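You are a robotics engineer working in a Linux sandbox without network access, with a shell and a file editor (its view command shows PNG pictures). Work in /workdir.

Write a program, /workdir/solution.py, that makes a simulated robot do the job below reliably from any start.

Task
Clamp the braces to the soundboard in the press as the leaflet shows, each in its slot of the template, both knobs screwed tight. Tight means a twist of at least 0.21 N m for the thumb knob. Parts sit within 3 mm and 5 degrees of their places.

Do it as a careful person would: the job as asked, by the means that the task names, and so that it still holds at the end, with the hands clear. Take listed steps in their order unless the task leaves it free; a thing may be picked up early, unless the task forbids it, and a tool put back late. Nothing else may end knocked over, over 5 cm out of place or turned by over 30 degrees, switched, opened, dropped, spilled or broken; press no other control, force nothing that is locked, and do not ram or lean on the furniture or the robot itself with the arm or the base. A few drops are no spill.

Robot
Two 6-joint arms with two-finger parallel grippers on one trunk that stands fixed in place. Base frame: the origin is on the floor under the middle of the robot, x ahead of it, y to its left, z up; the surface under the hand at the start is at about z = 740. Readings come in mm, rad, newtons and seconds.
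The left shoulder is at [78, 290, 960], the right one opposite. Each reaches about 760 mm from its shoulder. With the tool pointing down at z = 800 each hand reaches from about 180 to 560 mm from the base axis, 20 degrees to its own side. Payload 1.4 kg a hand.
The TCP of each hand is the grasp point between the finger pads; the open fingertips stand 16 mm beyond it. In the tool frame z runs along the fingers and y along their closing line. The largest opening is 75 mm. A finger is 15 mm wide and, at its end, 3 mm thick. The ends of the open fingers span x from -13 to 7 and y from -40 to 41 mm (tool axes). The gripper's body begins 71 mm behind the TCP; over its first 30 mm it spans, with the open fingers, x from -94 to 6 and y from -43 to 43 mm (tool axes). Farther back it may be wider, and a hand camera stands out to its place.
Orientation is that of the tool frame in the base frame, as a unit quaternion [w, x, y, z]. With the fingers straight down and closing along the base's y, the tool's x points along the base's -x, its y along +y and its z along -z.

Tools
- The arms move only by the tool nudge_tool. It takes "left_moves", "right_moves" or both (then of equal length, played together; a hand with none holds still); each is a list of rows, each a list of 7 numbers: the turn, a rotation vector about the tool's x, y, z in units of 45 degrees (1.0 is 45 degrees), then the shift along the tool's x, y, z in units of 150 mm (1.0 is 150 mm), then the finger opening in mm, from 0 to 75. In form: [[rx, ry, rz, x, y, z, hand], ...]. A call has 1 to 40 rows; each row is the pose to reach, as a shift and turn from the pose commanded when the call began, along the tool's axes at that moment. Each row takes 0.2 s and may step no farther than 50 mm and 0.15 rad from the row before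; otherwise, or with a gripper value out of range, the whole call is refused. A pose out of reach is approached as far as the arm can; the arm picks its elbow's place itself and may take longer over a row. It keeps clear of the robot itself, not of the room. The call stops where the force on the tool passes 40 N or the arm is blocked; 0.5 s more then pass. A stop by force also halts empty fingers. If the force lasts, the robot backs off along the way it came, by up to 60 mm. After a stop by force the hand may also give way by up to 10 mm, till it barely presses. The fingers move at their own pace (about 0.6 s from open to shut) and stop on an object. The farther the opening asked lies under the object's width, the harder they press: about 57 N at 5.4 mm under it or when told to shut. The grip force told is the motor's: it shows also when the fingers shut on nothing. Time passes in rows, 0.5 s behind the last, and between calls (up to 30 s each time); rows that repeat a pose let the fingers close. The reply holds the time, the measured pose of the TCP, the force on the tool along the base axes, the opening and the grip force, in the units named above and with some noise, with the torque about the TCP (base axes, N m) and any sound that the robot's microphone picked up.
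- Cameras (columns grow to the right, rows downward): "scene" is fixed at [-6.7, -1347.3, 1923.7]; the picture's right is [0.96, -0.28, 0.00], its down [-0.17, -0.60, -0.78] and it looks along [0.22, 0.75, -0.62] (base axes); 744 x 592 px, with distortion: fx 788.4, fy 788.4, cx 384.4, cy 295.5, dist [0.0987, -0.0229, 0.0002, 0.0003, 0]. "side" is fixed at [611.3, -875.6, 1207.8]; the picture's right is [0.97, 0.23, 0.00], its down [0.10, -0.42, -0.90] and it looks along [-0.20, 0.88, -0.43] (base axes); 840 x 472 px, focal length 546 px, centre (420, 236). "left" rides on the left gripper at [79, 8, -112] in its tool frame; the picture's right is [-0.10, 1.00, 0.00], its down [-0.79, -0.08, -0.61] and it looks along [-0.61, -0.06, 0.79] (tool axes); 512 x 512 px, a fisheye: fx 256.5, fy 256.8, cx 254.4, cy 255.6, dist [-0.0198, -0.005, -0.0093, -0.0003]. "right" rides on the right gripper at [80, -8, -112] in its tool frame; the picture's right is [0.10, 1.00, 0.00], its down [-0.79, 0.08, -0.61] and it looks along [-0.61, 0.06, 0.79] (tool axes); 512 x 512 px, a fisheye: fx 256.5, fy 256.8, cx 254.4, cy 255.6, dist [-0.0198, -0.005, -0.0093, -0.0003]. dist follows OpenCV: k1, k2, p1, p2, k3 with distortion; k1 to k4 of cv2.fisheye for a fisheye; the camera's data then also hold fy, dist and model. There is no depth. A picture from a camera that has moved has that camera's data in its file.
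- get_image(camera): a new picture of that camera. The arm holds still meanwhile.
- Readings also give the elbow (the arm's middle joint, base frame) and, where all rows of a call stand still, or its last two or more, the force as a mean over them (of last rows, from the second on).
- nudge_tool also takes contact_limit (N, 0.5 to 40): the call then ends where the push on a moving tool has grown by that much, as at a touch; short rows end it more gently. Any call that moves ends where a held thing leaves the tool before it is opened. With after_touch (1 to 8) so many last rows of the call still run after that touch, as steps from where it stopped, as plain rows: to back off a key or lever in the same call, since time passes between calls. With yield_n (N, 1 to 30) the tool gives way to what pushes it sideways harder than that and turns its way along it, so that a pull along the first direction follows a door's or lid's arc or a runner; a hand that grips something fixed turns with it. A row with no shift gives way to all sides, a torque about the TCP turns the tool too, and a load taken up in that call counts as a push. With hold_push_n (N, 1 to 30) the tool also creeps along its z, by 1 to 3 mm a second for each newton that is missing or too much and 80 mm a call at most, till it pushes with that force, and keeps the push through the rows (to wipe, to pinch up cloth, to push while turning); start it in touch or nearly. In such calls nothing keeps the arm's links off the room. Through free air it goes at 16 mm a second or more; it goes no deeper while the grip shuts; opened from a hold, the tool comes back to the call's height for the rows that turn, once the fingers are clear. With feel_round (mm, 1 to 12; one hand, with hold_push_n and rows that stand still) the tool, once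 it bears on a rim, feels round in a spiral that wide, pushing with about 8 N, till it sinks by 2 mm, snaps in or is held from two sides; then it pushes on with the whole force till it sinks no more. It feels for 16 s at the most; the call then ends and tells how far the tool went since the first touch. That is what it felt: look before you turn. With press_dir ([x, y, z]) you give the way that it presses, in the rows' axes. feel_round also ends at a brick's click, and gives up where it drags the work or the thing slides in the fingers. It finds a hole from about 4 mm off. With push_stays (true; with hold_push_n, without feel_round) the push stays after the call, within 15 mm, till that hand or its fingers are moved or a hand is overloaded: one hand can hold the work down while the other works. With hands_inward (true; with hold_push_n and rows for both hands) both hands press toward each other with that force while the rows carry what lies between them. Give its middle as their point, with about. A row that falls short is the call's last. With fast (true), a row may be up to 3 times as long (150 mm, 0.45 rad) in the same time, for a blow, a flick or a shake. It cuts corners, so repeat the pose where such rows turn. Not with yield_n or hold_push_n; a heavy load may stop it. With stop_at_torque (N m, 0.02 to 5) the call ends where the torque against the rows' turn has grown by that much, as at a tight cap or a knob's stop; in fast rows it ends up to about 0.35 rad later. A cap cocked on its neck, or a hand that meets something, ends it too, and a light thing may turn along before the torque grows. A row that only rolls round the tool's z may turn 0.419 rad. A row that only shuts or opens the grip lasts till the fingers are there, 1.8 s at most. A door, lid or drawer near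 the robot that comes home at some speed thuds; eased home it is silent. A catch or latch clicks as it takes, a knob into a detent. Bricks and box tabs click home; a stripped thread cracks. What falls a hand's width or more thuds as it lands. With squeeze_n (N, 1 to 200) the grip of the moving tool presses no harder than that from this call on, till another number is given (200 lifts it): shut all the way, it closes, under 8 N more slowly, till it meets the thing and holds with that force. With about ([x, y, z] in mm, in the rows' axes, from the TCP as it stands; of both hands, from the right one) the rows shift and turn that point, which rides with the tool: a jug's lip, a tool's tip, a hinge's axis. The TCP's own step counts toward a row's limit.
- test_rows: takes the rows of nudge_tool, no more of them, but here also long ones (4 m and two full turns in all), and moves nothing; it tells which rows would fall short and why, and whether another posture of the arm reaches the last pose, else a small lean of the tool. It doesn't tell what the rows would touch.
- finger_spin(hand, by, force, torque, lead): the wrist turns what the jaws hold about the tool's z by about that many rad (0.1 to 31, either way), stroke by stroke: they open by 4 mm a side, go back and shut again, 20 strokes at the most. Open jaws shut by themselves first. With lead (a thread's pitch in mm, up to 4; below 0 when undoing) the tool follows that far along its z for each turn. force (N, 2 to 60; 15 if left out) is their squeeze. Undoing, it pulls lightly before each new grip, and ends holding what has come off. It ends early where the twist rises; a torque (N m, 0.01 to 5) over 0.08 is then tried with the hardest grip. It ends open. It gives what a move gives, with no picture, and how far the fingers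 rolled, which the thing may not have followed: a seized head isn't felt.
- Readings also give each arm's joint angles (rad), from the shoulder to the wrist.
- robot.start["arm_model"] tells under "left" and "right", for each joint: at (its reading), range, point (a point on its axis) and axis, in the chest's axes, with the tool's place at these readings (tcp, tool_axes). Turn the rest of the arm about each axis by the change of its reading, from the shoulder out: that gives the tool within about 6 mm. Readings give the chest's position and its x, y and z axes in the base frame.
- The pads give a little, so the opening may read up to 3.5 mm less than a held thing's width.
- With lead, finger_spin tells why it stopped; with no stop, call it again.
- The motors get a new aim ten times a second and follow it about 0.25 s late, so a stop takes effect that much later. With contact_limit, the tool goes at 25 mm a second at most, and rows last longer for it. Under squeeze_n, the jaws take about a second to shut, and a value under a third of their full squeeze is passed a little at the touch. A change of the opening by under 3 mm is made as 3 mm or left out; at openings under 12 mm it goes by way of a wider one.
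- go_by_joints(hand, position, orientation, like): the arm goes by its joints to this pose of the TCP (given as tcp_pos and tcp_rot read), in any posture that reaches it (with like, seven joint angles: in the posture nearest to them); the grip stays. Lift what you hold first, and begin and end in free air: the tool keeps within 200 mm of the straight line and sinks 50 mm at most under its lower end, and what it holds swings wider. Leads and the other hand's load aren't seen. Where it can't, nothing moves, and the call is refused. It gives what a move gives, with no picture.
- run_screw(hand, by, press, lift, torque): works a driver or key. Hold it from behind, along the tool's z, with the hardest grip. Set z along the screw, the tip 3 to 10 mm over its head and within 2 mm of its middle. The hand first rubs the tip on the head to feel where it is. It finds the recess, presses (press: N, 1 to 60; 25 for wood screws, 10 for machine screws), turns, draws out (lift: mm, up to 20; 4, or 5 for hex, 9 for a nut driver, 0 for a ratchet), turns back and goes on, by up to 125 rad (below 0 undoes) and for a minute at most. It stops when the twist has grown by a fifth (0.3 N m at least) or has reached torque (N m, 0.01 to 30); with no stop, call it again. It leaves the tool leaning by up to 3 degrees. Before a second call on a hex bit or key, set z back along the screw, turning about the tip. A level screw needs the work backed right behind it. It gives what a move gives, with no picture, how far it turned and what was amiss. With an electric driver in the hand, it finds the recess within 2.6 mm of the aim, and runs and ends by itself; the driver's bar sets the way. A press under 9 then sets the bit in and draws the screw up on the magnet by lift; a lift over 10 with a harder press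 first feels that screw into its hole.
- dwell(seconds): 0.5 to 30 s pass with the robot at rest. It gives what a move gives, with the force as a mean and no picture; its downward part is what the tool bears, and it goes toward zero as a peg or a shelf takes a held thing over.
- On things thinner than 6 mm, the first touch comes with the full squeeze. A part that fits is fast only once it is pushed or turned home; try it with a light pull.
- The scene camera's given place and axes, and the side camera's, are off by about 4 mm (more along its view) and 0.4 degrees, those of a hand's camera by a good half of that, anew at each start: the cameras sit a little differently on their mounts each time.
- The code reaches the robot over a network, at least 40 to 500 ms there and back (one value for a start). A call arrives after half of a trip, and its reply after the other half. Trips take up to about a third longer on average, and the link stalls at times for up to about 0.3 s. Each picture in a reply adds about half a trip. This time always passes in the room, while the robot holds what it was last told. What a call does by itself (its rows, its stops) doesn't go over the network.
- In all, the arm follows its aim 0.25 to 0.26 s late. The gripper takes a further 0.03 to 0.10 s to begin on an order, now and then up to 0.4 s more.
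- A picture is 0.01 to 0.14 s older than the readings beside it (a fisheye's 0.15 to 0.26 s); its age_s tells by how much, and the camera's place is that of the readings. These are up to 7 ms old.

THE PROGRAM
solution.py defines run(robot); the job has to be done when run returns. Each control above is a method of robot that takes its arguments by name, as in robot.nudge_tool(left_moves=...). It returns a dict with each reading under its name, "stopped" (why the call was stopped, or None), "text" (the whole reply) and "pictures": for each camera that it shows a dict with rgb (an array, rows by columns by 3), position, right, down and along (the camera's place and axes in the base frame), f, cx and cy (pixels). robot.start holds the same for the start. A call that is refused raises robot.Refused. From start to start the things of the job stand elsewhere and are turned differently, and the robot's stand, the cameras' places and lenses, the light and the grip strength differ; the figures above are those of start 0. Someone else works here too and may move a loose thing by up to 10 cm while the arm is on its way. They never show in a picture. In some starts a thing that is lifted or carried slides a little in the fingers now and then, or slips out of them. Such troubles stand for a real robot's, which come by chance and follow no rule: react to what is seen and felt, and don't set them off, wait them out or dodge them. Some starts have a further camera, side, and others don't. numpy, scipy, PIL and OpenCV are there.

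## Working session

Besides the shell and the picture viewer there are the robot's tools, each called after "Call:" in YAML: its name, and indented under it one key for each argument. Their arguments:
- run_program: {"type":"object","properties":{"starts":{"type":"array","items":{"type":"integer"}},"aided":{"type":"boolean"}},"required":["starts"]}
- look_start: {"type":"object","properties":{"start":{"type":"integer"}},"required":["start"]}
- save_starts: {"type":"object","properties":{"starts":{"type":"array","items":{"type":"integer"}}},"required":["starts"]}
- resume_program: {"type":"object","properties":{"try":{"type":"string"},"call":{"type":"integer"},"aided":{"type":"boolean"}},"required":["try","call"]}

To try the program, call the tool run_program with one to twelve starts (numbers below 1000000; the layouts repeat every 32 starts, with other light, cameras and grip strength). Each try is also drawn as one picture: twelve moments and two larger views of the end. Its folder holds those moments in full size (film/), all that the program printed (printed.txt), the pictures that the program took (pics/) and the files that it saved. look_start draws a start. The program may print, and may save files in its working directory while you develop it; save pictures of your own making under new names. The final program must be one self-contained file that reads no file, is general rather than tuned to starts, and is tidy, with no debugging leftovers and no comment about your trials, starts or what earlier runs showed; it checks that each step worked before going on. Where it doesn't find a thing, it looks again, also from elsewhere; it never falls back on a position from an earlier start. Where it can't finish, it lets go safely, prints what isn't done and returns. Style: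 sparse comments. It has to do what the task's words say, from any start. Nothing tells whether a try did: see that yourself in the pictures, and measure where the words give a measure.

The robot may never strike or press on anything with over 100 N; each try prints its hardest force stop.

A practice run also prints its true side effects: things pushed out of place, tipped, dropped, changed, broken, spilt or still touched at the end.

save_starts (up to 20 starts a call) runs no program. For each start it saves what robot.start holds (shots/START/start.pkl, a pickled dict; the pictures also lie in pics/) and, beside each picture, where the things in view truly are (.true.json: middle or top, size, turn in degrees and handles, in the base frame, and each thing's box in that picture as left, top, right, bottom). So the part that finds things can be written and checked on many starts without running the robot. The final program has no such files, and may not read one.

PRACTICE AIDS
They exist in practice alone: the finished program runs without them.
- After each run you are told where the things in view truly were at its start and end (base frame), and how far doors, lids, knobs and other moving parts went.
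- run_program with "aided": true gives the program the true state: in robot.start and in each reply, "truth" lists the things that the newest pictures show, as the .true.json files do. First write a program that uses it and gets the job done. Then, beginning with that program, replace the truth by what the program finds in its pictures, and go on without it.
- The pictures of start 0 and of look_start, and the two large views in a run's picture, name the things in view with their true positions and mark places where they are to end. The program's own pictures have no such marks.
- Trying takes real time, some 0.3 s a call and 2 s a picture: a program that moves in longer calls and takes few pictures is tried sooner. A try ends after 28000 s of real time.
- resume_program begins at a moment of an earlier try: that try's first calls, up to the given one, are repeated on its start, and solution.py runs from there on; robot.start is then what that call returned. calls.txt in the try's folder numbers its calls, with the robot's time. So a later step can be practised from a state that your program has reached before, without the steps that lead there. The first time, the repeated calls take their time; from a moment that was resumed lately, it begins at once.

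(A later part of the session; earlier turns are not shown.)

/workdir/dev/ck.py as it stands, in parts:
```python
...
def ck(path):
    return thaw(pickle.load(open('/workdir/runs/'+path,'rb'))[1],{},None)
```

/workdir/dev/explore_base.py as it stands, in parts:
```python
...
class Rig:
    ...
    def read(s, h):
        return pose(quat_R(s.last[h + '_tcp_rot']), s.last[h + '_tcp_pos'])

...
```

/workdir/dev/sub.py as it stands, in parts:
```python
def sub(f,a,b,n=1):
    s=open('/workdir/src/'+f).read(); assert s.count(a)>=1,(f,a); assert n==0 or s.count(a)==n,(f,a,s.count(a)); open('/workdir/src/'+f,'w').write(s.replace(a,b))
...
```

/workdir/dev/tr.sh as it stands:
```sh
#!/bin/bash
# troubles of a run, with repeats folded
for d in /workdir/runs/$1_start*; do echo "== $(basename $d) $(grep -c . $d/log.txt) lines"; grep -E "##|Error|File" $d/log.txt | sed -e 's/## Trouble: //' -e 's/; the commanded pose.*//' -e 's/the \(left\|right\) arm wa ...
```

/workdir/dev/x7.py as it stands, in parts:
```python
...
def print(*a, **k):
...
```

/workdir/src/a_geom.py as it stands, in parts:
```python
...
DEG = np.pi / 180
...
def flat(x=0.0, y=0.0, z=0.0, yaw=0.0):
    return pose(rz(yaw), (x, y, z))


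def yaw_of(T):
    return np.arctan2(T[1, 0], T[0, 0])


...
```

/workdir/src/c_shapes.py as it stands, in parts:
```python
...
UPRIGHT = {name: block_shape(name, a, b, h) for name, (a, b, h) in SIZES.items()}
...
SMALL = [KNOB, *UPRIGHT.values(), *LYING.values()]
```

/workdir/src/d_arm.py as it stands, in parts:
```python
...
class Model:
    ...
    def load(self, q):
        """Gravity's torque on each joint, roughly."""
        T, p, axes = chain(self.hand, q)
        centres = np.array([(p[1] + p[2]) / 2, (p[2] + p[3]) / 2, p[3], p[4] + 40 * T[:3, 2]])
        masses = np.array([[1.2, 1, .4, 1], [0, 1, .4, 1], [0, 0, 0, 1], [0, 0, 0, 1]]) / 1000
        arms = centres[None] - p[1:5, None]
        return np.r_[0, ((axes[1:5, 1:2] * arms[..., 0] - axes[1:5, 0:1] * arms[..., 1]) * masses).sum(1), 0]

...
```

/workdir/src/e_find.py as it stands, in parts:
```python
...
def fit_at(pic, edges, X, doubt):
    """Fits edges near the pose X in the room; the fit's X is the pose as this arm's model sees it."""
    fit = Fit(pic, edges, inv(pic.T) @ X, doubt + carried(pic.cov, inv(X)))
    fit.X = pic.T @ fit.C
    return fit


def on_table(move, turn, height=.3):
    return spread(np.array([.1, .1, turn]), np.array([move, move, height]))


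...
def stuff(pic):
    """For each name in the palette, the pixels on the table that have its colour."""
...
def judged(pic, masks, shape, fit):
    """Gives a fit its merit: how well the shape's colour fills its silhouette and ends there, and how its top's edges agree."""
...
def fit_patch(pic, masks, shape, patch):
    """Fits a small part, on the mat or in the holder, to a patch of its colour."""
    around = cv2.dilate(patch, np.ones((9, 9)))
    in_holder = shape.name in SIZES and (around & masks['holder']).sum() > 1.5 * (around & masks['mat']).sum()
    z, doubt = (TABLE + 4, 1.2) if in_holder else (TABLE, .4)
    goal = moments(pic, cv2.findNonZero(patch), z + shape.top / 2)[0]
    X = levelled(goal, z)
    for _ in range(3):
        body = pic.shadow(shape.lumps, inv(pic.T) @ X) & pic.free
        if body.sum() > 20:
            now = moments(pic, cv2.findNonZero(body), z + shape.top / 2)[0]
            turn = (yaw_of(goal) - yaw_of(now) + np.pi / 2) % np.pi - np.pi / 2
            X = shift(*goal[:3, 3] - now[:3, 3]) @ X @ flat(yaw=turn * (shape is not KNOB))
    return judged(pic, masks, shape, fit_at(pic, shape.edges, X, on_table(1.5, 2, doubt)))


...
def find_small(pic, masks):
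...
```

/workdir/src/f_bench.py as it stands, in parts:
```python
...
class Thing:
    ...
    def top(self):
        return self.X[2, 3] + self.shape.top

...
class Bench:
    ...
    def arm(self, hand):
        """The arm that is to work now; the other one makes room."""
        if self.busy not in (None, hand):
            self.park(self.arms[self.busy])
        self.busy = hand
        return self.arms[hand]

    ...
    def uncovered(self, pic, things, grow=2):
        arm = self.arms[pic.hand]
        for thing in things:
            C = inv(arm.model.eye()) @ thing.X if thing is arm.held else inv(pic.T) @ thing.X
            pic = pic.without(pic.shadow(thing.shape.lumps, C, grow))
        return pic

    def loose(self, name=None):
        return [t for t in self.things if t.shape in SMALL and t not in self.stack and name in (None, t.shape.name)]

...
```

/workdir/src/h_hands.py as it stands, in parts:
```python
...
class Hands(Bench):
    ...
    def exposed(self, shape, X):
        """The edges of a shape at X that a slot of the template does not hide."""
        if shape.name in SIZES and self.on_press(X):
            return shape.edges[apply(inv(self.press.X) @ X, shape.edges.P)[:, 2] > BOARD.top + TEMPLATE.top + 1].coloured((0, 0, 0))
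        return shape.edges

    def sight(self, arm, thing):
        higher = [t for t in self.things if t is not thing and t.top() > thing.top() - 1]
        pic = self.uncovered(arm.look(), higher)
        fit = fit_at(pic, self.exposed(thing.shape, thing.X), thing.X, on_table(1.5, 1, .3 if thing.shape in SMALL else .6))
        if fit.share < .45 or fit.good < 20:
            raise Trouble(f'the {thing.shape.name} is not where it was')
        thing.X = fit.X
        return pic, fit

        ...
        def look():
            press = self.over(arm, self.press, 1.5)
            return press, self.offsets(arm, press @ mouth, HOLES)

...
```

View /tmp/a.png

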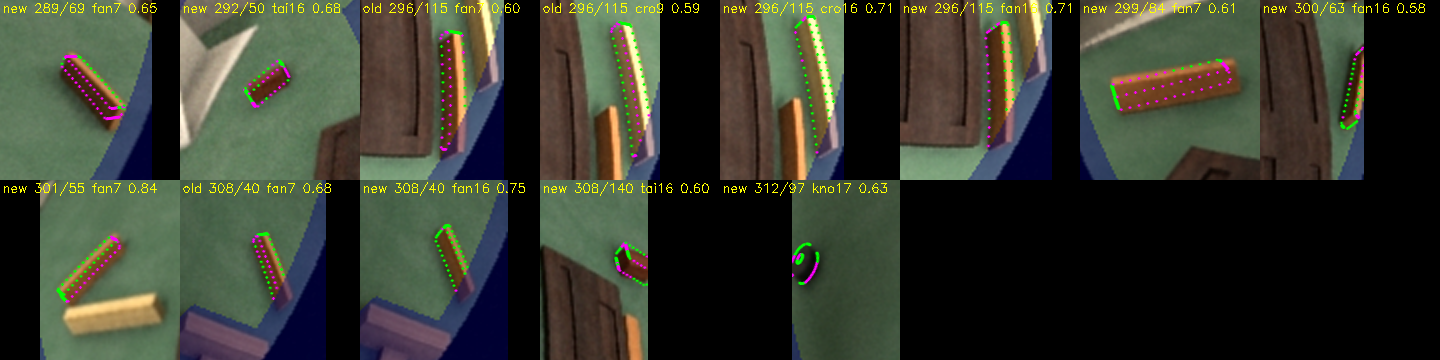

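View /tmp/b.png

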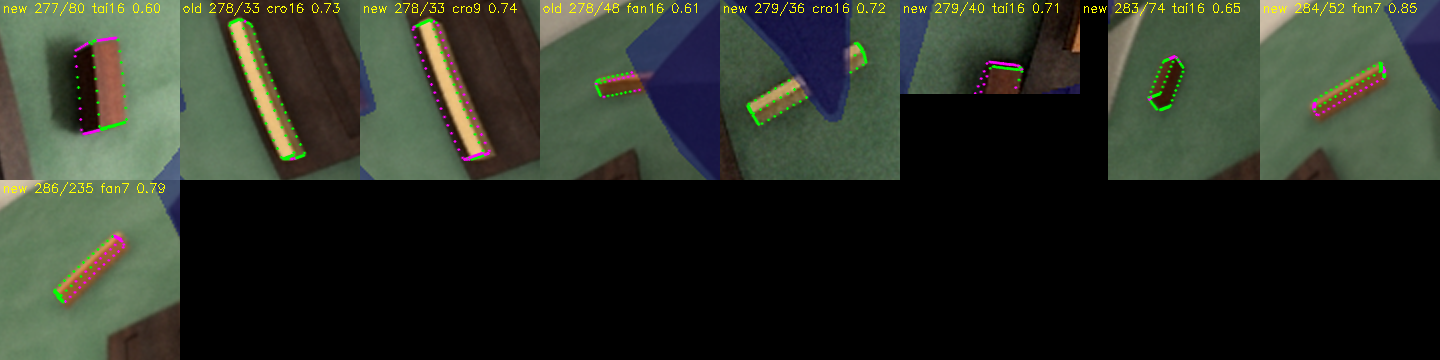

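```bash
cd /workdir; cat > /tmp/e.py <<'EOF'
exec(open('dev/sub.py').read())
sub('e_find.py', """    return judged(pic, masks, shape, fit_at(pic, shape.edges, X, on_table(1.5, 2, doubt)))
""", """    turns = (0, 9, -9, 18, -18) if shape is UPRIGHT['tail block'] else (0,)  # a stubby patch tells little of its direction
    fits = (judged(pic, masks, shape, fit_at(pic, shape.edges, X @ flat(yaw=turn * DEG), on_table(1.5, 2, doubt))) for turn in turns)
    return max(fits, key=lambda f: f.merit + .3 * f.share)
""")
sub('h_hands.py', """        higher = [t for t in self.things if t is not thing and t.top() > thing.top() - 1]
        pic = self.uncovered(arm.look(), higher)
        fit = fit_at(pic, self.exposed(thing.shape, thing.X), thing.X, on_table(1.5, 1, .3 if thing.shape in SMALL else .6))
""", """        small, edges = thing.shape in SMALL, self.exposed(thing.shape, thing.X)
        pic = self.uncovered(arm.look(), [t for t in self.things if t is not thing and t.top() > thing.top() - 1])
        fit = fit_at(pic, edges, thing.X, on_table(1.5, 1, .3 if small else .6))
        if small and fit.share < .6:
            others = [fit_at(pic, edges, thing.X @ flat(0, y, 0, yaw * DEG), on_table(1.5, 2)) for y in (0, 6, -6) for yaw in (0, 9, -9)]
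            fit = max([fit] + [f for f in others if f.share > .7], key=lambda f: f.share)
""")
EOF
python /tmp/e.py; ./mk.sh x7; cat > dev/t292.py <<'EOF'
exec(open('/workdir/dev/st.py').read())
R,get=load('056_start292'); b=ck('056_start292/ck_10.pkl')
for i in (106,110,113,116,132):
    pic=get(i); masks=stuff(pic); pic=b.uncovered(pic,[t for t in b.things if t not in b.loose()],3)
    print(i,[(f.shape.name,f.X[:2,3].round(),round(yaw_of(f.X)/DEG),round(f.merit,2),round(f.share,2)) for f in find_small(pic,masks)])
for i in (107,114,135):
    pic=get(i); X=pic.T@pic.meta['fits'][-1]['guess']; E=UPRIGHT['tail block'].edges
    print(i,[round(fit_at(pic, E, X @ flat(0, y, 0, yaw * DEG), on_table(1.5, 2)).share,2) for y in (0, 6, -6) for yaw in (0, 9, -9)])
EOF
python dev/t292.py; cat dev/plan.py | head -8; cat dev/e.py | head -12
```

```text
2363 solution.py
106 [('tail block', array([ 753., -247.]), 98, np.float64(0.88), 0.9)]
110 [('tail block', array([ 753., -247.]), 97, np.float64(0.9), 0.94)]
113 [('tail block', array([ 737., -222.]), 81, np.float64(0.76), 0.72)]
116 [('tail block', array([ 737., -219.]), 80, np.float64(0.85), 0.91)]
132 [('tail block', array([ 737., -226.]), 77, np.float64(0.8), 0.81)]
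107 [0.3, 0.67, 0.43, 0.32, 0.71, 0.54, 0.28, 0.64, 0.26]
114 [0.39, 0.21, 0.41, 0.49, 0.37, 0.53, 0.32, 0.2, 0.5]
135 [0.34, 0.23, 0.34, 0.08, 0.08, 0.06, 0.8, 0.91, 0.42]
exec(open('/workdir/dev/lay.py').read())
import sys
def bench(s):
    L=layout(s); b=object.__new__(Job); b.models=[Model('left'),Model('right')]
    b.press=Thing(PRESS,L['press']); b.stack=[]; b.mat=np.zeros((len(MAP_Y),len(MAP_X)),bool)
    b.plates={BOARD:Thing(BOARD,L['board']),TEMPLATE:Thing(TEMPLATE,L['template']),CAUL:Thing(CAUL,L['caul'])}
    b.rests={k:Thing(REST,levelled(b.plates[k].X,TABLE)) for k in (BOARD,TEMPLATE)}
    b.things=[b.press,*b.plates.values(),*b.rests.values()]
import os,pickle,glob,json,time,copy
_root=os.path.dirname(os.path.dirname(os.path.abspath(__file__)))
for _f in sorted(glob.glob(_root+'/src/*.py')): exec(compile(open(_f).read(),_f,'exec'))
exec(open(_root+'/dev/plot.py').read())
np.set_printoptions(precision=2,suppress=True,linewidth=170)
def grid(ims,cols,out,size=None):
    ims=[np.clip(i,0,255).astype(np.uint8) for i in ims]
    if size: ims=[cv2.resize(i,size,interpolation=cv2.INTER_AREA if size[0]<i.shape[1] else cv2.INTER_CUBIC) for i in ims]
    h,w=max(i.shape[0] for i in ims),max(i.shape[1] for i in ims); rows=(len(ims)+cols-1)//cols
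    W=np.zeros((rows*h,cols*w,3),np.uint8)
    for k,i in enumerate(ims): W[(k//cols)*h:(k//cols)*h+i.shape[0],(k%cols)*w:(k%cols)*w+i.shape[1]]=i
    cv2.imwrite(out,W[...,::-1])
```

Call:
run_program:
  starts: [296,308,320,322,323,326,327,329,330,334,335,336]

```text
start 296: the program ran to its end; ended at 1652 s after 871 calls; force stops 0; side effects: none; picture: runs/057_start296/film.png
truly, at the start (base frame, mm): spruce soundboard middle [503.0, 285.0, 765.0], turned -179.0 degrees; orange template middle [503.0, -283.0, 767.0], turned 179.0 degrees; cross brace middle [335.0, -238.0, 748.0], turned 92.0 degrees; cross brace middle [438.0, -491.0, 748.0], turned -173.0 degrees; tail block middle [654.0, -333.0, 748.0], turned 14.0 degrees; fan brace middle [719.0, -224.0, 748.0], turned -127.0 degrees; fan brace middle [387.0, -458.0, 748.0], turned -177.0 degrees; fan brace middle [738.0, -417.0, 748.0], turned -175.0 degrees; clear caul middle [387.0, -3.0, 757.0], turned -91.0 degrees; thumb knob middle [725.0, 181.0, 748.0], turned -42.0 degrees; thumb knob middle [420.0, 440.0, 748.0], turned 54.0 degrees; soundboard rest middle [488.0, 285.0, 752.0], turned -89.0 degrees; brace holder middle [504.0, -402.0, 743.0], turned -90.0 degrees; template rest middle [488.0, -282.0, 752.0], turned -91.0 degrees
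truly, at the end (base frame, mm): spruce soundboard middle [585.0, -11.0, 765.0], turned -90.0 degrees; orange template middle [585.0, -10.0, 770.0], turned -90.0 degrees; cross brace middle [585.0, 78.0, 774.0], turned -180.0 degrees; cross brace middle [585.0, 0.0, 774.0], turned -179.0 degrees; tail block middle [585.0, -109.0, 774.0], turned 0.0 degrees; fan brace middle [550.0, -54.0, 774.0], turned -97.0 degrees; fan brace middle [619.0, -54.0, 774.0], turned -83.0 degrees; fan brace middle [584.0, -54.0, 774.0], turned -90.0 degrees; clear caul middle [584.0, -10.0, 799.0], turned -90.0 degrees; thumb knob middle [585.0, -141.0, 801.0], turned -87.0 degrees; thumb knob middle [585.0, 121.0, 801.0], turned -14.0 degrees; brace holder middle [504.0, -402.0, 743.0], turned -90.0 degrees; soundboard rest middle [488.0, 285.0, 752.0], turned -89.0 degrees; template rest middle [488.0, -282.0, 752.0], turned -91.0 degrees
left: [] real 1271

start 308: the program ran to its end; ended at 1576 s after 875 calls; force stops 0; side effects: none; picture: runs/057_start308/film.png
truly, at the start (base frame, mm): spruce soundboard middle [435.0, 298.0, 765.0], turned -169.0 degrees; orange template middle [514.0, -258.0, 767.0], turned 180.0 degrees; cross brace middle [286.0, -502.0, 748.0], turned -54.0 degrees; cross brace middle [282.0, -259.0, 748.0], turned 150.0 degrees; tail block middle [591.0, -454.0, 748.0], turned -71.0 degrees; fan brace middle [479.0, -555.0, 748.0], turned -165.0 degrees; fan brace middle [500.0, -462.0, 743.0], turned -14.0 degrees; fan brace middle [663.0, -307.0, 748.0], turned 32.0 degrees; clear caul middle [292.0, -16.0, 757.0], turned 79.0 degrees; thumb knob middle [576.0, 228.0, 748.0], turned 136.0 degrees; thumb knob middle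 [273.0, 298.0, 748.0], turned -49.0 degrees; soundboard rest middle [420.0, 295.0, 752.0], turned -79.0 degrees; brace holder middle [404.0, -402.0, 743.0], turned -90.0 degrees; template rest middle [499.0, -257.0, 752.0], turned -90.0 degrees; press base middle [485.0, -10.0, 774.0], turned -90.0 degrees
truly, at the end (base frame, mm): spruce soundboard middle [485.0, -10.0, 765.0], turned -90.0 degrees; orange template middle [485.0, -10.0, 770.0], turned -90.0 degrees; cross brace middle [485.0, 78.0, 774.0], turned 0.0 degrees; cross brace middle [485.0, 1.0, 774.0], turned 180.0 degrees; tail block middle [485.0, -109.0, 774.0], turned 0.0 degrees; fan brace middle [519.0, -55.0, 774.0], turned -83.0 degrees; fan brace middle [451.0, -54.0, 774.0], turned 83.0 degrees; fan brace middle [485.0, -55.0, 774.0], turned 90.0 degrees; clear caul middle [484.0, -10.0, 799.0], turned 90.0 degrees; thumb knob middle [485.0, -141.0, 801.0], turned 73.0 degrees; thumb knob middle [485.0, 121.0, 801.0], turned -42.0 degrees; brace holder middle [404.0, -402.0, 743.0], turned -90.0 degrees; soundboard rest middle [421.0, 295.0, 752.0], turned -79.0 degrees; template rest middle [499.0, -257.0, 752.0], turned -90.0 degrees
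left: [] real 1248

start 320: the program ran to its end; ended at 1416 s after 797 calls; force stops 0; side effects: none; picture: runs/057_start320/film.png
truly, at the start (base frame, mm): spruce soundboard middle [378.0, 399.0, 765.0], turned 180.0 degrees; orange template middle [404.0, -168.0, 767.0], turned 180.0 degrees; cross brace middle [244.0, -252.0, 748.0], turned 46.0 degrees; cross brace middle [316.0, -332.0, 752.0], turned 1.0 degrees; tail block middle [695.0, -230.0, 748.0], turned -65.0 degrees; fan brace middle [593.0, -402.0, 748.0], turned -176.0 degrees; fan brace middle [487.0, -389.0, 748.0], turned -176.0 degrees; fan brace middle [611.0, -182.0, 748.0], turned 98.0 degrees; clear caul middle [306.0, 104.0, 757.0], turned -91.0 degrees; thumb knob middle [599.0, 425.0, 748.0], turned -78.0 degrees; thumb knob middle [520.0, 572.0, 748.0], turned 87.0 degrees; brace holder middle [409.0, -309.0, 743.0], turned -89.0 degrees; press base middle [485.0, 90.0, 774.0], turned -90.0 degrees; template rest middle [389.0, -168.0, 752.0], turned -90.0 degrees; soundboard rest middle [363.0, 399.0, 752.0], turned -90.0 degrees
truly, at the end (base frame, mm): spruce soundboard middle [485.0, 90.0, 765.0], turned -90.0 degrees; orange template middle [485.0, 89.0, 770.0], turned -90.0 degrees; cross brace middle [484.0, 178.0, 774.0], turned 180.0 degrees; cross brace middle [484.0, 100.0, 774.0], turned 180.0 degrees; tail block middle [485.0, -11.0, 774.0], turned 0.0 degrees; fan brace middle [450.0, 44.0, 774.0], turned -97.0 degrees; fan brace middle [518.0, 45.0, 774.0], turned -83.0 degrees; fan brace middle [484.0, 45.0, 774.0], turned 90.0 degrees; clear caul middle [484.0, 89.0, 799.0], turned -90.0 degrees; thumb knob middle [484.0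, -41.0, 801.0], turned -160.0 degrees; thumb knob middle [485.0, 221.0, 801.0], turned 22.0 degrees; soundboard rest middle [363.0, 399.0, 752.0], turned -90.0 degrees; brace holder middle [409.0, -309.0, 743.0], turned -89.0 degrees; template rest middle [389.0, -168.0, 752.0], turned -90.0 degrees
left: [] real 1122

start 322: the program ran to its end; ended at 1603 s after 775 calls; force stops 0; side effects: none; picture: runs/057_start322/film.png
truly, at the start (base frame, mm): spruce soundboard middle [343.0, 318.0, 765.0], turned 178.0 degrees; orange template middle [410.0, -219.0, 767.0], turned 180.0 degrees; cross brace middle [622.0, -290.0, 748.0], turned 20.0 degrees; cross brace middle [237.0, -64.0, 748.0], turned 93.0 degrees; tail block middle [284.0, -465.0, 748.0], turned 162.0 degrees; fan brace middle [498.0, -524.0, 748.0], turned -139.0 degrees; fan brace middle [422.0, -455.0, 748.0], turned -165.0 degrees; fan brace middle [483.0, -299.0, 748.0], turned -177.0 degrees; clear caul middle [319.0, 37.0, 757.0], turned -87.0 degrees; thumb knob middle [578.0, 394.0, 748.0], turned -170.0 degrees; thumb knob middle [471.0, 542.0, 748.0], turned 97.0 degrees; brace holder middle [404.0, -352.0, 743.0], turned -90.0 degrees; press base middle [485.0, 40.0, 774.0], turned -90.0 degrees; soundboard rest middle [328.0, 319.0, 752.0], turned -92.0 degrees; template rest middle [395.0, -218.0, 752.0], turned -90.0 degrees
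truly, at the end (base frame, mm): spruce soundboard middle [484.0, 40.0, 765.0], turned -90.0 degrees; orange template middle [484.0, 41.0, 770.0], turned -90.0 degrees; cross brace middle [484.0, 51.0, 774.0], turned 0.0 degrees; cross brace middle [484.0, 129.0, 774.0], turned 180.0 degrees; tail block middle [485.0, -59.0, 774.0], turned 0.0 degrees; fan brace middle [449.0, -5.0, 774.0], turned -97.0 degrees; fan brace middle [518.0, -4.0, 774.0], turned -83.0 degrees; fan brace middle [483.0, -5.0, 774.0], turned -90.0 degrees; clear caul middle [484.0, 40.0, 799.0], turned -90.0 degrees; thumb knob middle [484.0, -91.0, 801.0], turned 62.0 degrees; thumb knob middle [485.0, 171.0, 801.0], turned 33.0 degrees; soundboard rest middle [329.0, 319.0, 752.0], turned -92.0 degrees; brace holder middle [404.0, -352.0, 743.0], turned -90.0 degrees; template rest middle [395.0, -218.0, 752.0], turned -90.0 degrees
left: [] real 1251

start 323: the program ran to its end; ended at 1830 s after 937 calls; force stops 0; side effects: none; picture: runs/057_start323/film.png
truly, at the start (base frame, mm): spruce soundboard middle [548.0, 189.0, 765.0], turned -176.0 degrees; orange template middle [460.0, -369.0, 767.0], turned 180.0 degrees; cross brace middle [393.0, -644.0, 748.0], turned -123.0 degrees; cross brace middle [307.0, -350.0, 748.0], turned 102.0 degrees; tail block middle [275.0, -480.0, 748.0], turned -100.0 degrees; fan brace middle [679.0, -385.0, 748.0], turned 24.0 degrees; fan brace middle [520.0, -441.0, 748.0], turned -7.0 degrees; fan brace middle [605.0, -583.0, 748.0], turned -141.0 degrees; clear caul middle [352.0, -107.0, 757.0], turned -89.0 degrees; thumb knob middle [315.0, 230.0, 748.0], turned 57.0 degrees; thumb knob middle [352.0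, 366.0, 748.0], turned 32.0 degrees; brace holder middle [454.0, -502.0, 743.0], turned -90.0 degrees; press base middle [535.0, -110.0, 774.0], turned -90.0 degrees; soundboard rest middle [533.0, 188.0, 752.0], turned -86.0 degrees; template rest middle [445.0, -368.0, 752.0], turned -90.0 degrees
truly, at the end (base frame, mm): spruce soundboard middle [535.0, -110.0, 765.0], turned -90.0 degrees; orange template middle [535.0, -110.0, 770.0], turned -90.0 degrees; cross brace middle [534.0, -99.0, 774.0], turned 0.0 degrees; cross brace middle [534.0, -22.0, 774.0], turned -180.0 degrees; tail block middle [533.0, -209.0, 774.0], turned 0.0 degrees; fan brace middle [500.0, -154.0, 774.0], turned 83.0 degrees; fan brace middle [568.0, -154.0, 774.0], turned 97.0 degrees; fan brace middle [534.0, -154.0, 774.0], turned -91.0 degrees; clear caul middle [534.0, -110.0, 799.0], turned 90.0 degrees; thumb knob middle [535.0, 21.0, 801.0], turned 59.0 degrees; thumb knob middle [534.0, -241.0, 801.0], turned -90.0 degrees; brace holder middle [454.0, -502.0, 743.0], turned -90.0 degrees; template rest middle [445.0, -368.0, 752.0], turned -90.0 degrees
left: [] real 1483

start 326: the program ran to its end; ended at 1618 s after 817 calls; force stops 0; side effects: none; picture: runs/057_start326/film.png
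truly, at the start (base frame, mm): spruce soundboard middle [438.0, 359.0, 765.0], turned -176.0 degrees; orange template middle [458.0, -205.0, 767.0], turned -180.0 degrees; cross brace middle [273.0, -393.0, 748.0], turned -93.0 degrees; cross brace middle [493.0, -447.0, 748.0], turned -123.0 degrees; tail block middle [659.0, -368.0, 748.0], turned -90.0 degrees; fan brace middle [321.0, -272.0, 748.0], turned 43.0 degrees; fan brace middle [410.0, -444.0, 748.0], turned 131.0 degrees; fan brace middle [654.0, -187.0, 748.0], turned 86.0 degrees; clear caul middle [364.0, 50.0, 757.0], turned -89.0 degrees; thumb knob middle [380.0, 250.0, 748.0], turned 3.0 degrees; thumb knob middle [578.0, 403.0, 748.0], turned 66.0 degrees; template rest middle [443.0, -205.0, 752.0], turned -90.0 degrees; press base middle [535.0, 40.0, 774.0], turned -90.0 degrees; soundboard rest middle [423.0, 358.0, 752.0], turned -86.0 degrees; brace holder middle [454.0, -352.0, 743.0], turned -90.0 degrees
truly, at the end (base frame, mm): spruce soundboard middle [535.0, 40.0, 765.0], turned -90.0 degrees; orange template middle [535.0, 40.0, 770.0], turned -90.0 degrees; cross brace middle [535.0, 51.0, 774.0], turned 0.0 degrees; cross brace middle [535.0, 128.0, 774.0], turned 0.0 degrees; tail block middle [535.0, -59.0, 774.0], turned 0.0 degrees; fan brace middle [568.0, -4.0, 774.0], turned 97.0 degrees; fan brace middle [534.0, -4.0, 774.0], turned 90.0 degrees; fan brace middle [500.0, -4.0, 774.0], turned 83.0 degrees; clear caul middle [535.0, 40.0, 799.0], turned -90.0 degrees; thumb knob middle [535.0, 171.0, 801.0], turned -15.0 degrees; thumb knob middle [534.0, -91.0, 801.0], turned -9.0 degrees; soundboard rest middle [424.0, 358.0, 752.0], turned -86.0 degrees; brace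 holder middle [454.0, -352.0, 743.0], turned -90.0 degrees; template rest middle [443.0, -205.0, 752.0], turned -90.0 degrees
left: [] real 1272

start 327: the program ran to its end; ended at 1524 s after 851 calls; force stops 0; side effects: none; picture: runs/057_start327/film.png
truly, at the start (base frame, mm): spruce soundboard middle [410.0, 215.0, 765.0], turned 180.0 degrees; orange template middle [401.0, -320.0, 767.0], turned 180.0 degrees; cross brace middle [422.0, -544.0, 748.0], turned 22.0 degrees; cross brace middle [286.0, -556.0, 748.0], turned 74.0 degrees; tail block middle [611.0, -569.0, 748.0], turned 1.0 degrees; fan brace middle [361.0, -399.0, 748.0], turned 1.0 degrees; fan brace middle [221.0, -357.0, 748.0], turned -80.0 degrees; fan brace middle [661.0, -408.0, 748.0], turned 12.0 degrees; clear caul middle [311.0, -80.0, 757.0], turned -93.0 degrees; thumb knob middle [427.0, 336.0, 748.0], turned 78.0 degrees; thumb knob middle [436.0, 466.0, 748.0], turned -67.0 degrees; template rest middle [386.0, -319.0, 752.0], turned -90.0 degrees; brace holder middle [404.0, -452.0, 743.0], turned -90.0 degrees; soundboard rest middle [395.0, 215.0, 752.0], turned -90.0 degrees; press base middle [485.0, -60.0, 774.0], turned -90.0 degrees
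truly, at the end (base frame, mm): spruce soundboard middle [485.0, -61.0, 765.0], turned -90.0 degrees; orange template middle [485.0, -61.0, 770.0], turned -90.0 degrees; cross brace middle [486.0, -50.0, 774.0], turned 0.0 degrees; cross brace middle [486.0, 28.0, 774.0], turned 180.0 degrees; tail block middle [484.0, -160.0, 774.0], turned 0.0 degrees; fan brace middle [519.0, -106.0, 774.0], turned -83.0 degrees; fan brace middle [451.0, -106.0, 774.0], turned 83.0 degrees; fan brace middle [485.0, -106.0, 774.0], turned 90.0 degrees; clear caul middle [486.0, -61.0, 799.0], turned -90.0 degrees; thumb knob middle [485.0, 71.0, 801.0], turned 28.0 degrees; thumb knob middle [485.0, -191.0, 801.0], turned 174.0 degrees; brace holder middle [404.0, -452.0, 743.0], turned -90.0 degrees; template rest middle [386.0, -319.0, 752.0], turned -90.0 degrees; soundboard rest middle [395.0, 215.0, 752.0], turned -90.0 degrees
left: [] real 1247

start 329: the program ran to its end; ended at 1626 s after 804 calls; force stops 0; side effects: none; picture: runs/057_start329/film.png
truly, at the start (base frame, mm): spruce soundboard middle [478.0, 330.0, 765.0], turned 176.0 degrees; orange template middle [460.0, -219.0, 767.0], turned 180.0 degrees; cross brace middle [308.0, -213.0, 748.0], turned -40.0 degrees; cross brace middle [509.0, -295.0, 748.0], turned -167.0 degrees; tail block middle [418.0, -481.0, 748.0], turned -163.0 degrees; fan brace middle [623.0, -160.0, 748.0], turned -37.0 degrees; fan brace middle [645.0, -456.0, 748.0], turned 174.0 degrees; fan brace middle [662.0, -342.0, 748.0], turned -114.0 degrees; clear caul middle [343.0, 25.0, 757.0], turned -88.0 degrees; thumb knob middle [517.0, 487.0, 748.0], turned 131.0 degrees; thumb knob middle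 [293.0, 242.0, 748.0], turned 99.0 degrees; brace holder middle [454.0, -352.0, 743.0], turned -90.0 degrees; press base middle [535.0, 40.0, 774.0], turned -90.0 degrees; soundboard rest middle [463.0, 331.0, 752.0], turned -94.0 degrees; template rest middle [445.0, -218.0, 752.0], turned -90.0 degrees
truly, at the end (base frame, mm): spruce soundboard middle [535.0, 39.0, 765.0], turned -90.0 degrees; orange template middle [535.0, 40.0, 770.0], turned -90.0 degrees; cross brace middle [535.0, 128.0, 774.0], turned 0.0 degrees; cross brace middle [535.0, 50.0, 774.0], turned 180.0 degrees; tail block middle [533.0, -59.0, 774.0], turned 180.0 degrees; fan brace middle [569.0, -6.0, 774.0], turned -83.0 degrees; fan brace middle [501.0, -4.0, 774.0], turned -97.0 degrees; fan brace middle [535.0, -5.0, 774.0], turned -91.0 degrees; clear caul middle [535.0, 40.0, 799.0], turned -90.0 degrees; thumb knob middle [534.0, -91.0, 801.0], turned 45.0 degrees; thumb knob middle [535.0, 171.0, 801.0], turned 75.0 degrees; brace holder middle [454.0, -352.0, 743.0], turned -90.0 degrees; soundboard rest middle [464.0, 331.0, 752.0], turned -94.0 degrees; template rest middle [445.0, -218.0, 752.0], turned -90.0 degrees
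left: [] real 1263

start 330: the program ran to its end; ended at 1536 s after 711 calls; force stops 0; side effects: none; picture: runs/057_start330/film.png
truly, at the start (base frame, mm): spruce soundboard middle [362.0, 376.0, 765.0], turned -179.0 degrees; orange template middle [444.0, -159.0, 767.0], turned -179.0 degrees; cross brace middle [309.0, -428.0, 748.0], turned -77.0 degrees; cross brace middle [272.0, -201.0, 748.0], turned -97.0 degrees; tail block middle [632.0, -276.0, 748.0], turned 113.0 degrees; fan brace middle [398.0, -400.0, 748.0], turned -17.0 degrees; fan brace middle [534.0, -443.0, 748.0], turned -98.0 degrees; fan brace middle [591.0, -396.0, 748.0], turned 113.0 degrees; clear caul middle [311.0, 97.0, 757.0], turned -89.0 degrees; thumb knob middle [541.0, 569.0, 748.0], turned -124.0 degrees; thumb knob middle [442.0, 620.0, 748.0], turned -137.0 degrees; press base middle [485.0, 90.0, 774.0], turned -90.0 degrees; soundboard rest middle [347.0, 375.0, 752.0], turned -89.0 degrees; brace holder middle [404.0, -302.0, 743.0], turned -90.0 degrees; template rest middle [429.0, -159.0, 752.0], turned -89.0 degrees
truly, at the end (base frame, mm): spruce soundboard middle [485.0, 90.0, 765.0], turned -90.0 degrees; orange template middle [485.0, 89.0, 770.0], turned -90.0 degrees; cross brace middle [485.0, 100.0, 774.0], turned 0.0 degrees; cross brace middle [485.0, 178.0, 774.0], turned 0.0 degrees; tail block middle [484.0, -10.0, 774.0], turned 180.0 degrees; fan brace middle [485.0, 45.0, 774.0], turned 90.0 degrees; fan brace middle [519.0, 45.0, 774.0], turned -83.0 degrees; fan brace middle [450.0, 45.0, 774.0], turned -97.0 degrees; clear caul middle [484.0, 90.0, 799.0], turned -90.0 degrees; thumb knob middle [485.0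, -41.0, 801.0], turned 135.0 degrees; thumb knob middle [484.0, 221.0, 801.0], turned 148.0 degrees; soundboard rest middle [347.0, 375.0, 752.0], turned -89.0 degrees; brace holder middle [404.0, -302.0, 743.0], turned -90.0 degrees; template rest middle [429.0, -159.0, 752.0], turned -89.0 degrees
left: [] real 1134

start 334: the program ran to its end; ended at 1610 s after 805 calls; force stops 0; side effects: none; picture: runs/057_start334/film.png
truly, at the start (base frame, mm): spruce soundboard middle [438.0, 317.0, 765.0], turned -178.0 degrees; orange template middle [467.0, -208.0, 767.0], turned 177.0 degrees; cross brace middle [293.0, -211.0, 748.0], turned -73.0 degrees; cross brace middle [294.0, -466.0, 748.0], turned 90.0 degrees; tail block middle [646.0, -404.0, 748.0], turned -39.0 degrees; fan brace middle [479.0, -548.0, 748.0], turned -60.0 degrees; fan brace middle [699.0, -333.0, 748.0], turned -162.0 degrees; fan brace middle [391.0, -441.0, 748.0], turned -177.0 degrees; clear caul middle [326.0, 41.0, 757.0], turned -90.0 degrees; thumb knob middle [553.0, 434.0, 748.0], turned -162.0 degrees; thumb knob middle [618.0, 501.0, 748.0], turned 32.0 degrees; soundboard rest middle [423.0, 316.0, 752.0], turned -88.0 degrees; press base middle [535.0, 40.0, 774.0], turned -90.0 degrees; brace holder middle [454.0, -352.0, 743.0], turned -90.0 degrees; template rest middle [452.0, -206.0, 752.0], turned -93.0 degrees
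truly, at the end (base frame, mm): spruce soundboard middle [536.0, 39.0, 765.0], turned -90.0 degrees; orange template middle [536.0, 40.0, 770.0], turned -90.0 degrees; cross brace middle [535.0, 128.0, 774.0], turned 0.0 degrees; cross brace middle [535.0, 50.0, 774.0], turned 180.0 degrees; tail block middle [536.0, -60.0, 774.0], turned 0.0 degrees; fan brace middle [535.0, -6.0, 774.0], turned -90.0 degrees; fan brace middle [502.0, -6.0, 774.0], turned -97.0 degrees; fan brace middle [569.0, -5.0, 774.0], turned -83.0 degrees; clear caul middle [536.0, 40.0, 799.0], turned -90.0 degrees; thumb knob middle [535.0, 171.0, 801.0], turned 150.0 degrees; thumb knob middle [535.0, -91.0, 801.0], turned -53.0 degrees; soundboard rest middle [424.0, 316.0, 752.0], turned -87.0 degrees; brace holder middle [454.0, -352.0, 743.0], turned -90.0 degrees; template rest middle [452.0, -206.0, 752.0], turned -93.0 degrees
left: [] real 1210

start 335: the program ran to its end; ended at 1483 s after 793 calls; force stops 0; side effects: none; picture: runs/057_start335/film.png
truly, at the start (base frame, mm): spruce soundboard middle [406.0, 269.0, 765.0], turned -179.0 degrees; orange template middle [335.0, -294.0, 767.0], turned -166.0 degrees; cross brace middle [265.0, -499.0, 748.0], turned -48.0 degrees; cross brace middle [379.0, -508.0, 748.0], turned 105.0 degrees; tail block middle [618.0, -201.0, 748.0], turned -107.0 degrees; fan brace middle [499.0, -316.0, 748.0], turned -40.0 degrees; fan brace middle [585.0, -460.0, 748.0], turned -109.0 degrees; fan brace middle [443.0, -509.0, 748.0], turned -40.0 degrees; clear caul middle [312.0, -23.0, 757.0], turned -89.0 degrees; thumb knob middle [401.0, 438.0, 748.0], turned 38.0 degrees; thumb knob middle [507.0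, 391.0, 748.0], turned 86.0 degrees; template rest middle [320.0, -297.0, 752.0], turned -76.0 degrees; brace holder middle [404.0, -402.0, 743.0], turned -90.0 degrees; soundboard rest middle [391.0, 269.0, 752.0], turned -89.0 degrees; press base middle [485.0, -10.0, 774.0], turned -90.0 degrees
truly, at the end (base frame, mm): spruce soundboard middle [484.0, -11.0, 765.0], turned -90.0 degrees; orange template middle [484.0, -10.0, 770.0], turned -90.0 degrees; cross brace middle [483.0, 1.0, 774.0], turned 0.0 degrees; cross brace middle [483.0, 79.0, 774.0], turned 180.0 degrees; tail block middle [483.0, -109.0, 774.0], turned 0.0 degrees; fan brace middle [518.0, -54.0, 774.0], turned -83.0 degrees; fan brace middle [450.0, -54.0, 774.0], turned -98.0 degrees; fan brace middle [483.0, -54.0, 774.0], turned 90.0 degrees; clear caul middle [484.0, -10.0, 799.0], turned -90.0 degrees; thumb knob middle [485.0, 121.0, 801.0], turned 147.0 degrees; thumb knob middle [484.0, -141.0, 801.0], turned 4.0 degrees; brace holder middle [404.0, -402.0, 743.0], turned -90.0 degrees; template rest middle [320.0, -297.0, 752.0], turned -76.0 degrees; soundboard rest middle [391.0, 268.0, 752.0], turned -89.0 degrees
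left: [] real 1150

start 336: the program ran to its end; ended at 1702 s after 842 calls; force stops 0; side effects: none; picture: runs/057_start336/film.png
truly, at the start (base frame, mm): spruce soundboard middle [522.0, 282.0, 765.0], turned 174.0 degrees; orange template middle [440.0, -278.0, 767.0], turned 177.0 degrees; cross brace middle [459.0, -562.0, 748.0], turned 20.0 degrees; cross brace middle [515.0, -216.0, 748.0], turned 179.0 degrees; tail block middle [646.0, -497.0, 748.0], turned 115.0 degrees; fan brace middle [456.0, -495.0, 748.0], turned -173.0 degrees; fan brace middle [749.0, -224.0, 748.0], turned 61.0 degrees; fan brace middle [368.0, -482.0, 748.0], turned 51.0 degrees; clear caul middle [337.0, -6.0, 757.0], turned -91.0 degrees; thumb knob middle [542.0, 431.0, 748.0], turned 0.0 degrees; thumb knob middle [384.0, 475.0, 748.0], turned 61.0 degrees; template rest middle [425.0, -277.0, 752.0], turned -93.0 degrees; brace holder middle [454.0, -402.0, 743.0], turned -90.0 degrees; soundboard rest middle [507.0, 283.0, 752.0], turned -96.0 degrees; press base middle [535.0, -10.0, 774.0], turned -90.0 degrees
truly, at the end (base frame, mm): spruce soundboard middle [534.0, -10.0, 765.0], turned -90.0 degrees; orange template middle [535.0, -10.0, 770.0], turned -90.0 degrees; cross brace middle [535.0, 0.0, 774.0], turned 0.0 degrees; cross brace middle [535.0, 77.0, 774.0], turned -1.0 degrees; tail block middle [535.0, -110.0, 774.0], turned 180.0 degrees; fan brace middle [534.0, -55.0, 774.0], turned -91.0 degrees; fan brace middle [500.0, -55.0, 774.0], turned 83.0 degrees; fan brace middle [569.0, -55.0, 774.0], turned 97.0 degrees; clear caul middle [535.0, -10.0, 799.0], turned -90.0 degrees; thumb knob middle [535.0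, -141.0, 801.0], turned -87.0 degrees; thumb knob middle [535.0, 121.0, 801.0], turned -13.0 degrees; brace holder middle [454.0, -402.0, 743.0], turned -90.0 degrees; template rest middle [425.0, -277.0, 752.0], turned -93.0 degrees; soundboard rest middle [507.0, 283.0, 752.0], turned -96.0 degrees
left: [] real 1281
```

```bash
cd /workdir; dev/tr.sh 057 | cut -c1-220; for d in runs/057_*; do echo $(basename $d) $(grep -oE "most 0\.(3[3-9]|[4-9][0-9])" $d/log.txt | cut -c6- | tr '\n' ' ') keys $(grep -c keys $d/log.txt) rubF $(grep -c "rub False" $d/log.txt); done; cp -r src old/src_ctx16b
```

```text
== 057_start296 200 lines
  [1652s c871 p147] ## left: [] real 1271
== 057_start308 193 lines
  [1576s c875 p154] ## left: [] real 1248
== 057_start320 188 lines
  [1416s c797 p148] ## left: [] real 1122
== 057_start322 182 lines
  [1603s c775 p142] ## left: [] real 1251
== 057_start323 204 lines
  [122s c66 p17] stopped in row 8 (left hand): the held thing left the tool
  [1830s c937 p157] ## left: [] real 1483
== 057_start326 188 lines
  [1433s c723 p141] stopped in row 6 (right hand): the held thing left the tool
  [1618s c817 p146] ## left: [] real 1272
== 057_start327 195 lines
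  [668s c402 p107] the fingers missed the tail block
  [1524s c851 p154] ## left: [] real 1247
== 057_start329 195 lines
  [783s c430 p120] the knob is not where it was
  [1626s c804 p149] ## left: [] real 1263
== 057_start330 173 lines
  [1536s c711 p133] ## left: [] real 1134
== 057_start334 193 lines
  [1610s c805 p149] ## left: [] real 1210
== 057_start335 189 lines
  [1483s c793 p146] ## left: [] real 1150
== 057_start336 191 lines
  [1702s c842 p151] ## left: [] real 1281
057_start296 0.42 0.34 0.37 keys 43 rubF 1
057_start308 0.35 0.33 0.40 keys 40 rubF 2
057_start320 0.37 0.39 0.42 keys 43 rubF 1
057_start322 0.35 0.35 0.33 keys 42 rubF 0
057_start323 0.38 0.34 0.41 keys 47 rubF 0
057_start326 0.35 0.35 0.36 keys 45 rubF 1
057_start327 0.34 0.37 0.38 keys 43 rubF 3
057_start329 0.38 0.35 0.45 keys 42 rubF 1
057_start330 0.34 0.41 0.36 keys 39 rubF 0
057_start334 0.38 0.35 0.38 keys 43 rubF 0
057_start335 0.43 0.34 0.39 keys 42 rubF 1
057_start336 0.38 0.38 0.37 keys 42 rubF 1
```

```bash
cd /workdir; ls; cat mk.sh; wc -l src/*; ls -d 0* | tail -30
```

```text
__pycache__
dev
mk.sh
old
pics
runs
shots
solution.py
src
start0
t1.py
t2.py
v1.png
#!/bin/bash
# mk.sh [x7[,more]] [checkpoint]
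cd /workdir; cat src/*.py > solution.py
if [ -n "$1" ]; then cat dev/hook.py >> solution.py; for f in ${1//,/ }; do cat dev/$f.py >> solution.py; done; fi
if [ -n "$2" ]; then python3 - "$2" <<'PY'
import sys,zlib,base64,pickle
d=open('runs/'+sys.argv[1],'rb').read(); print('resume at call',pickle.loads(d)[0])
open('solution.py','a').write('\nSTATE = %r\n'%base64.b64encode(zlib.compress(d)))
PY
fi
python3 -m py_compile solution.py && wc -l solution.py
python3 -m pyflakes solution.py 2>/dev/null | head
   194 src/a_geom.py
   200 src/b_vision.py
   165 src/c_shapes.py
   264 src/d_arm.py
   187 src/e_find.py
   208 src/f_bench.py
   204 src/g_plan.py
   326 src/h_hands.py
   368 src/i_job.py
  2116 totalls: cannot access '0*': No such file or directory
```

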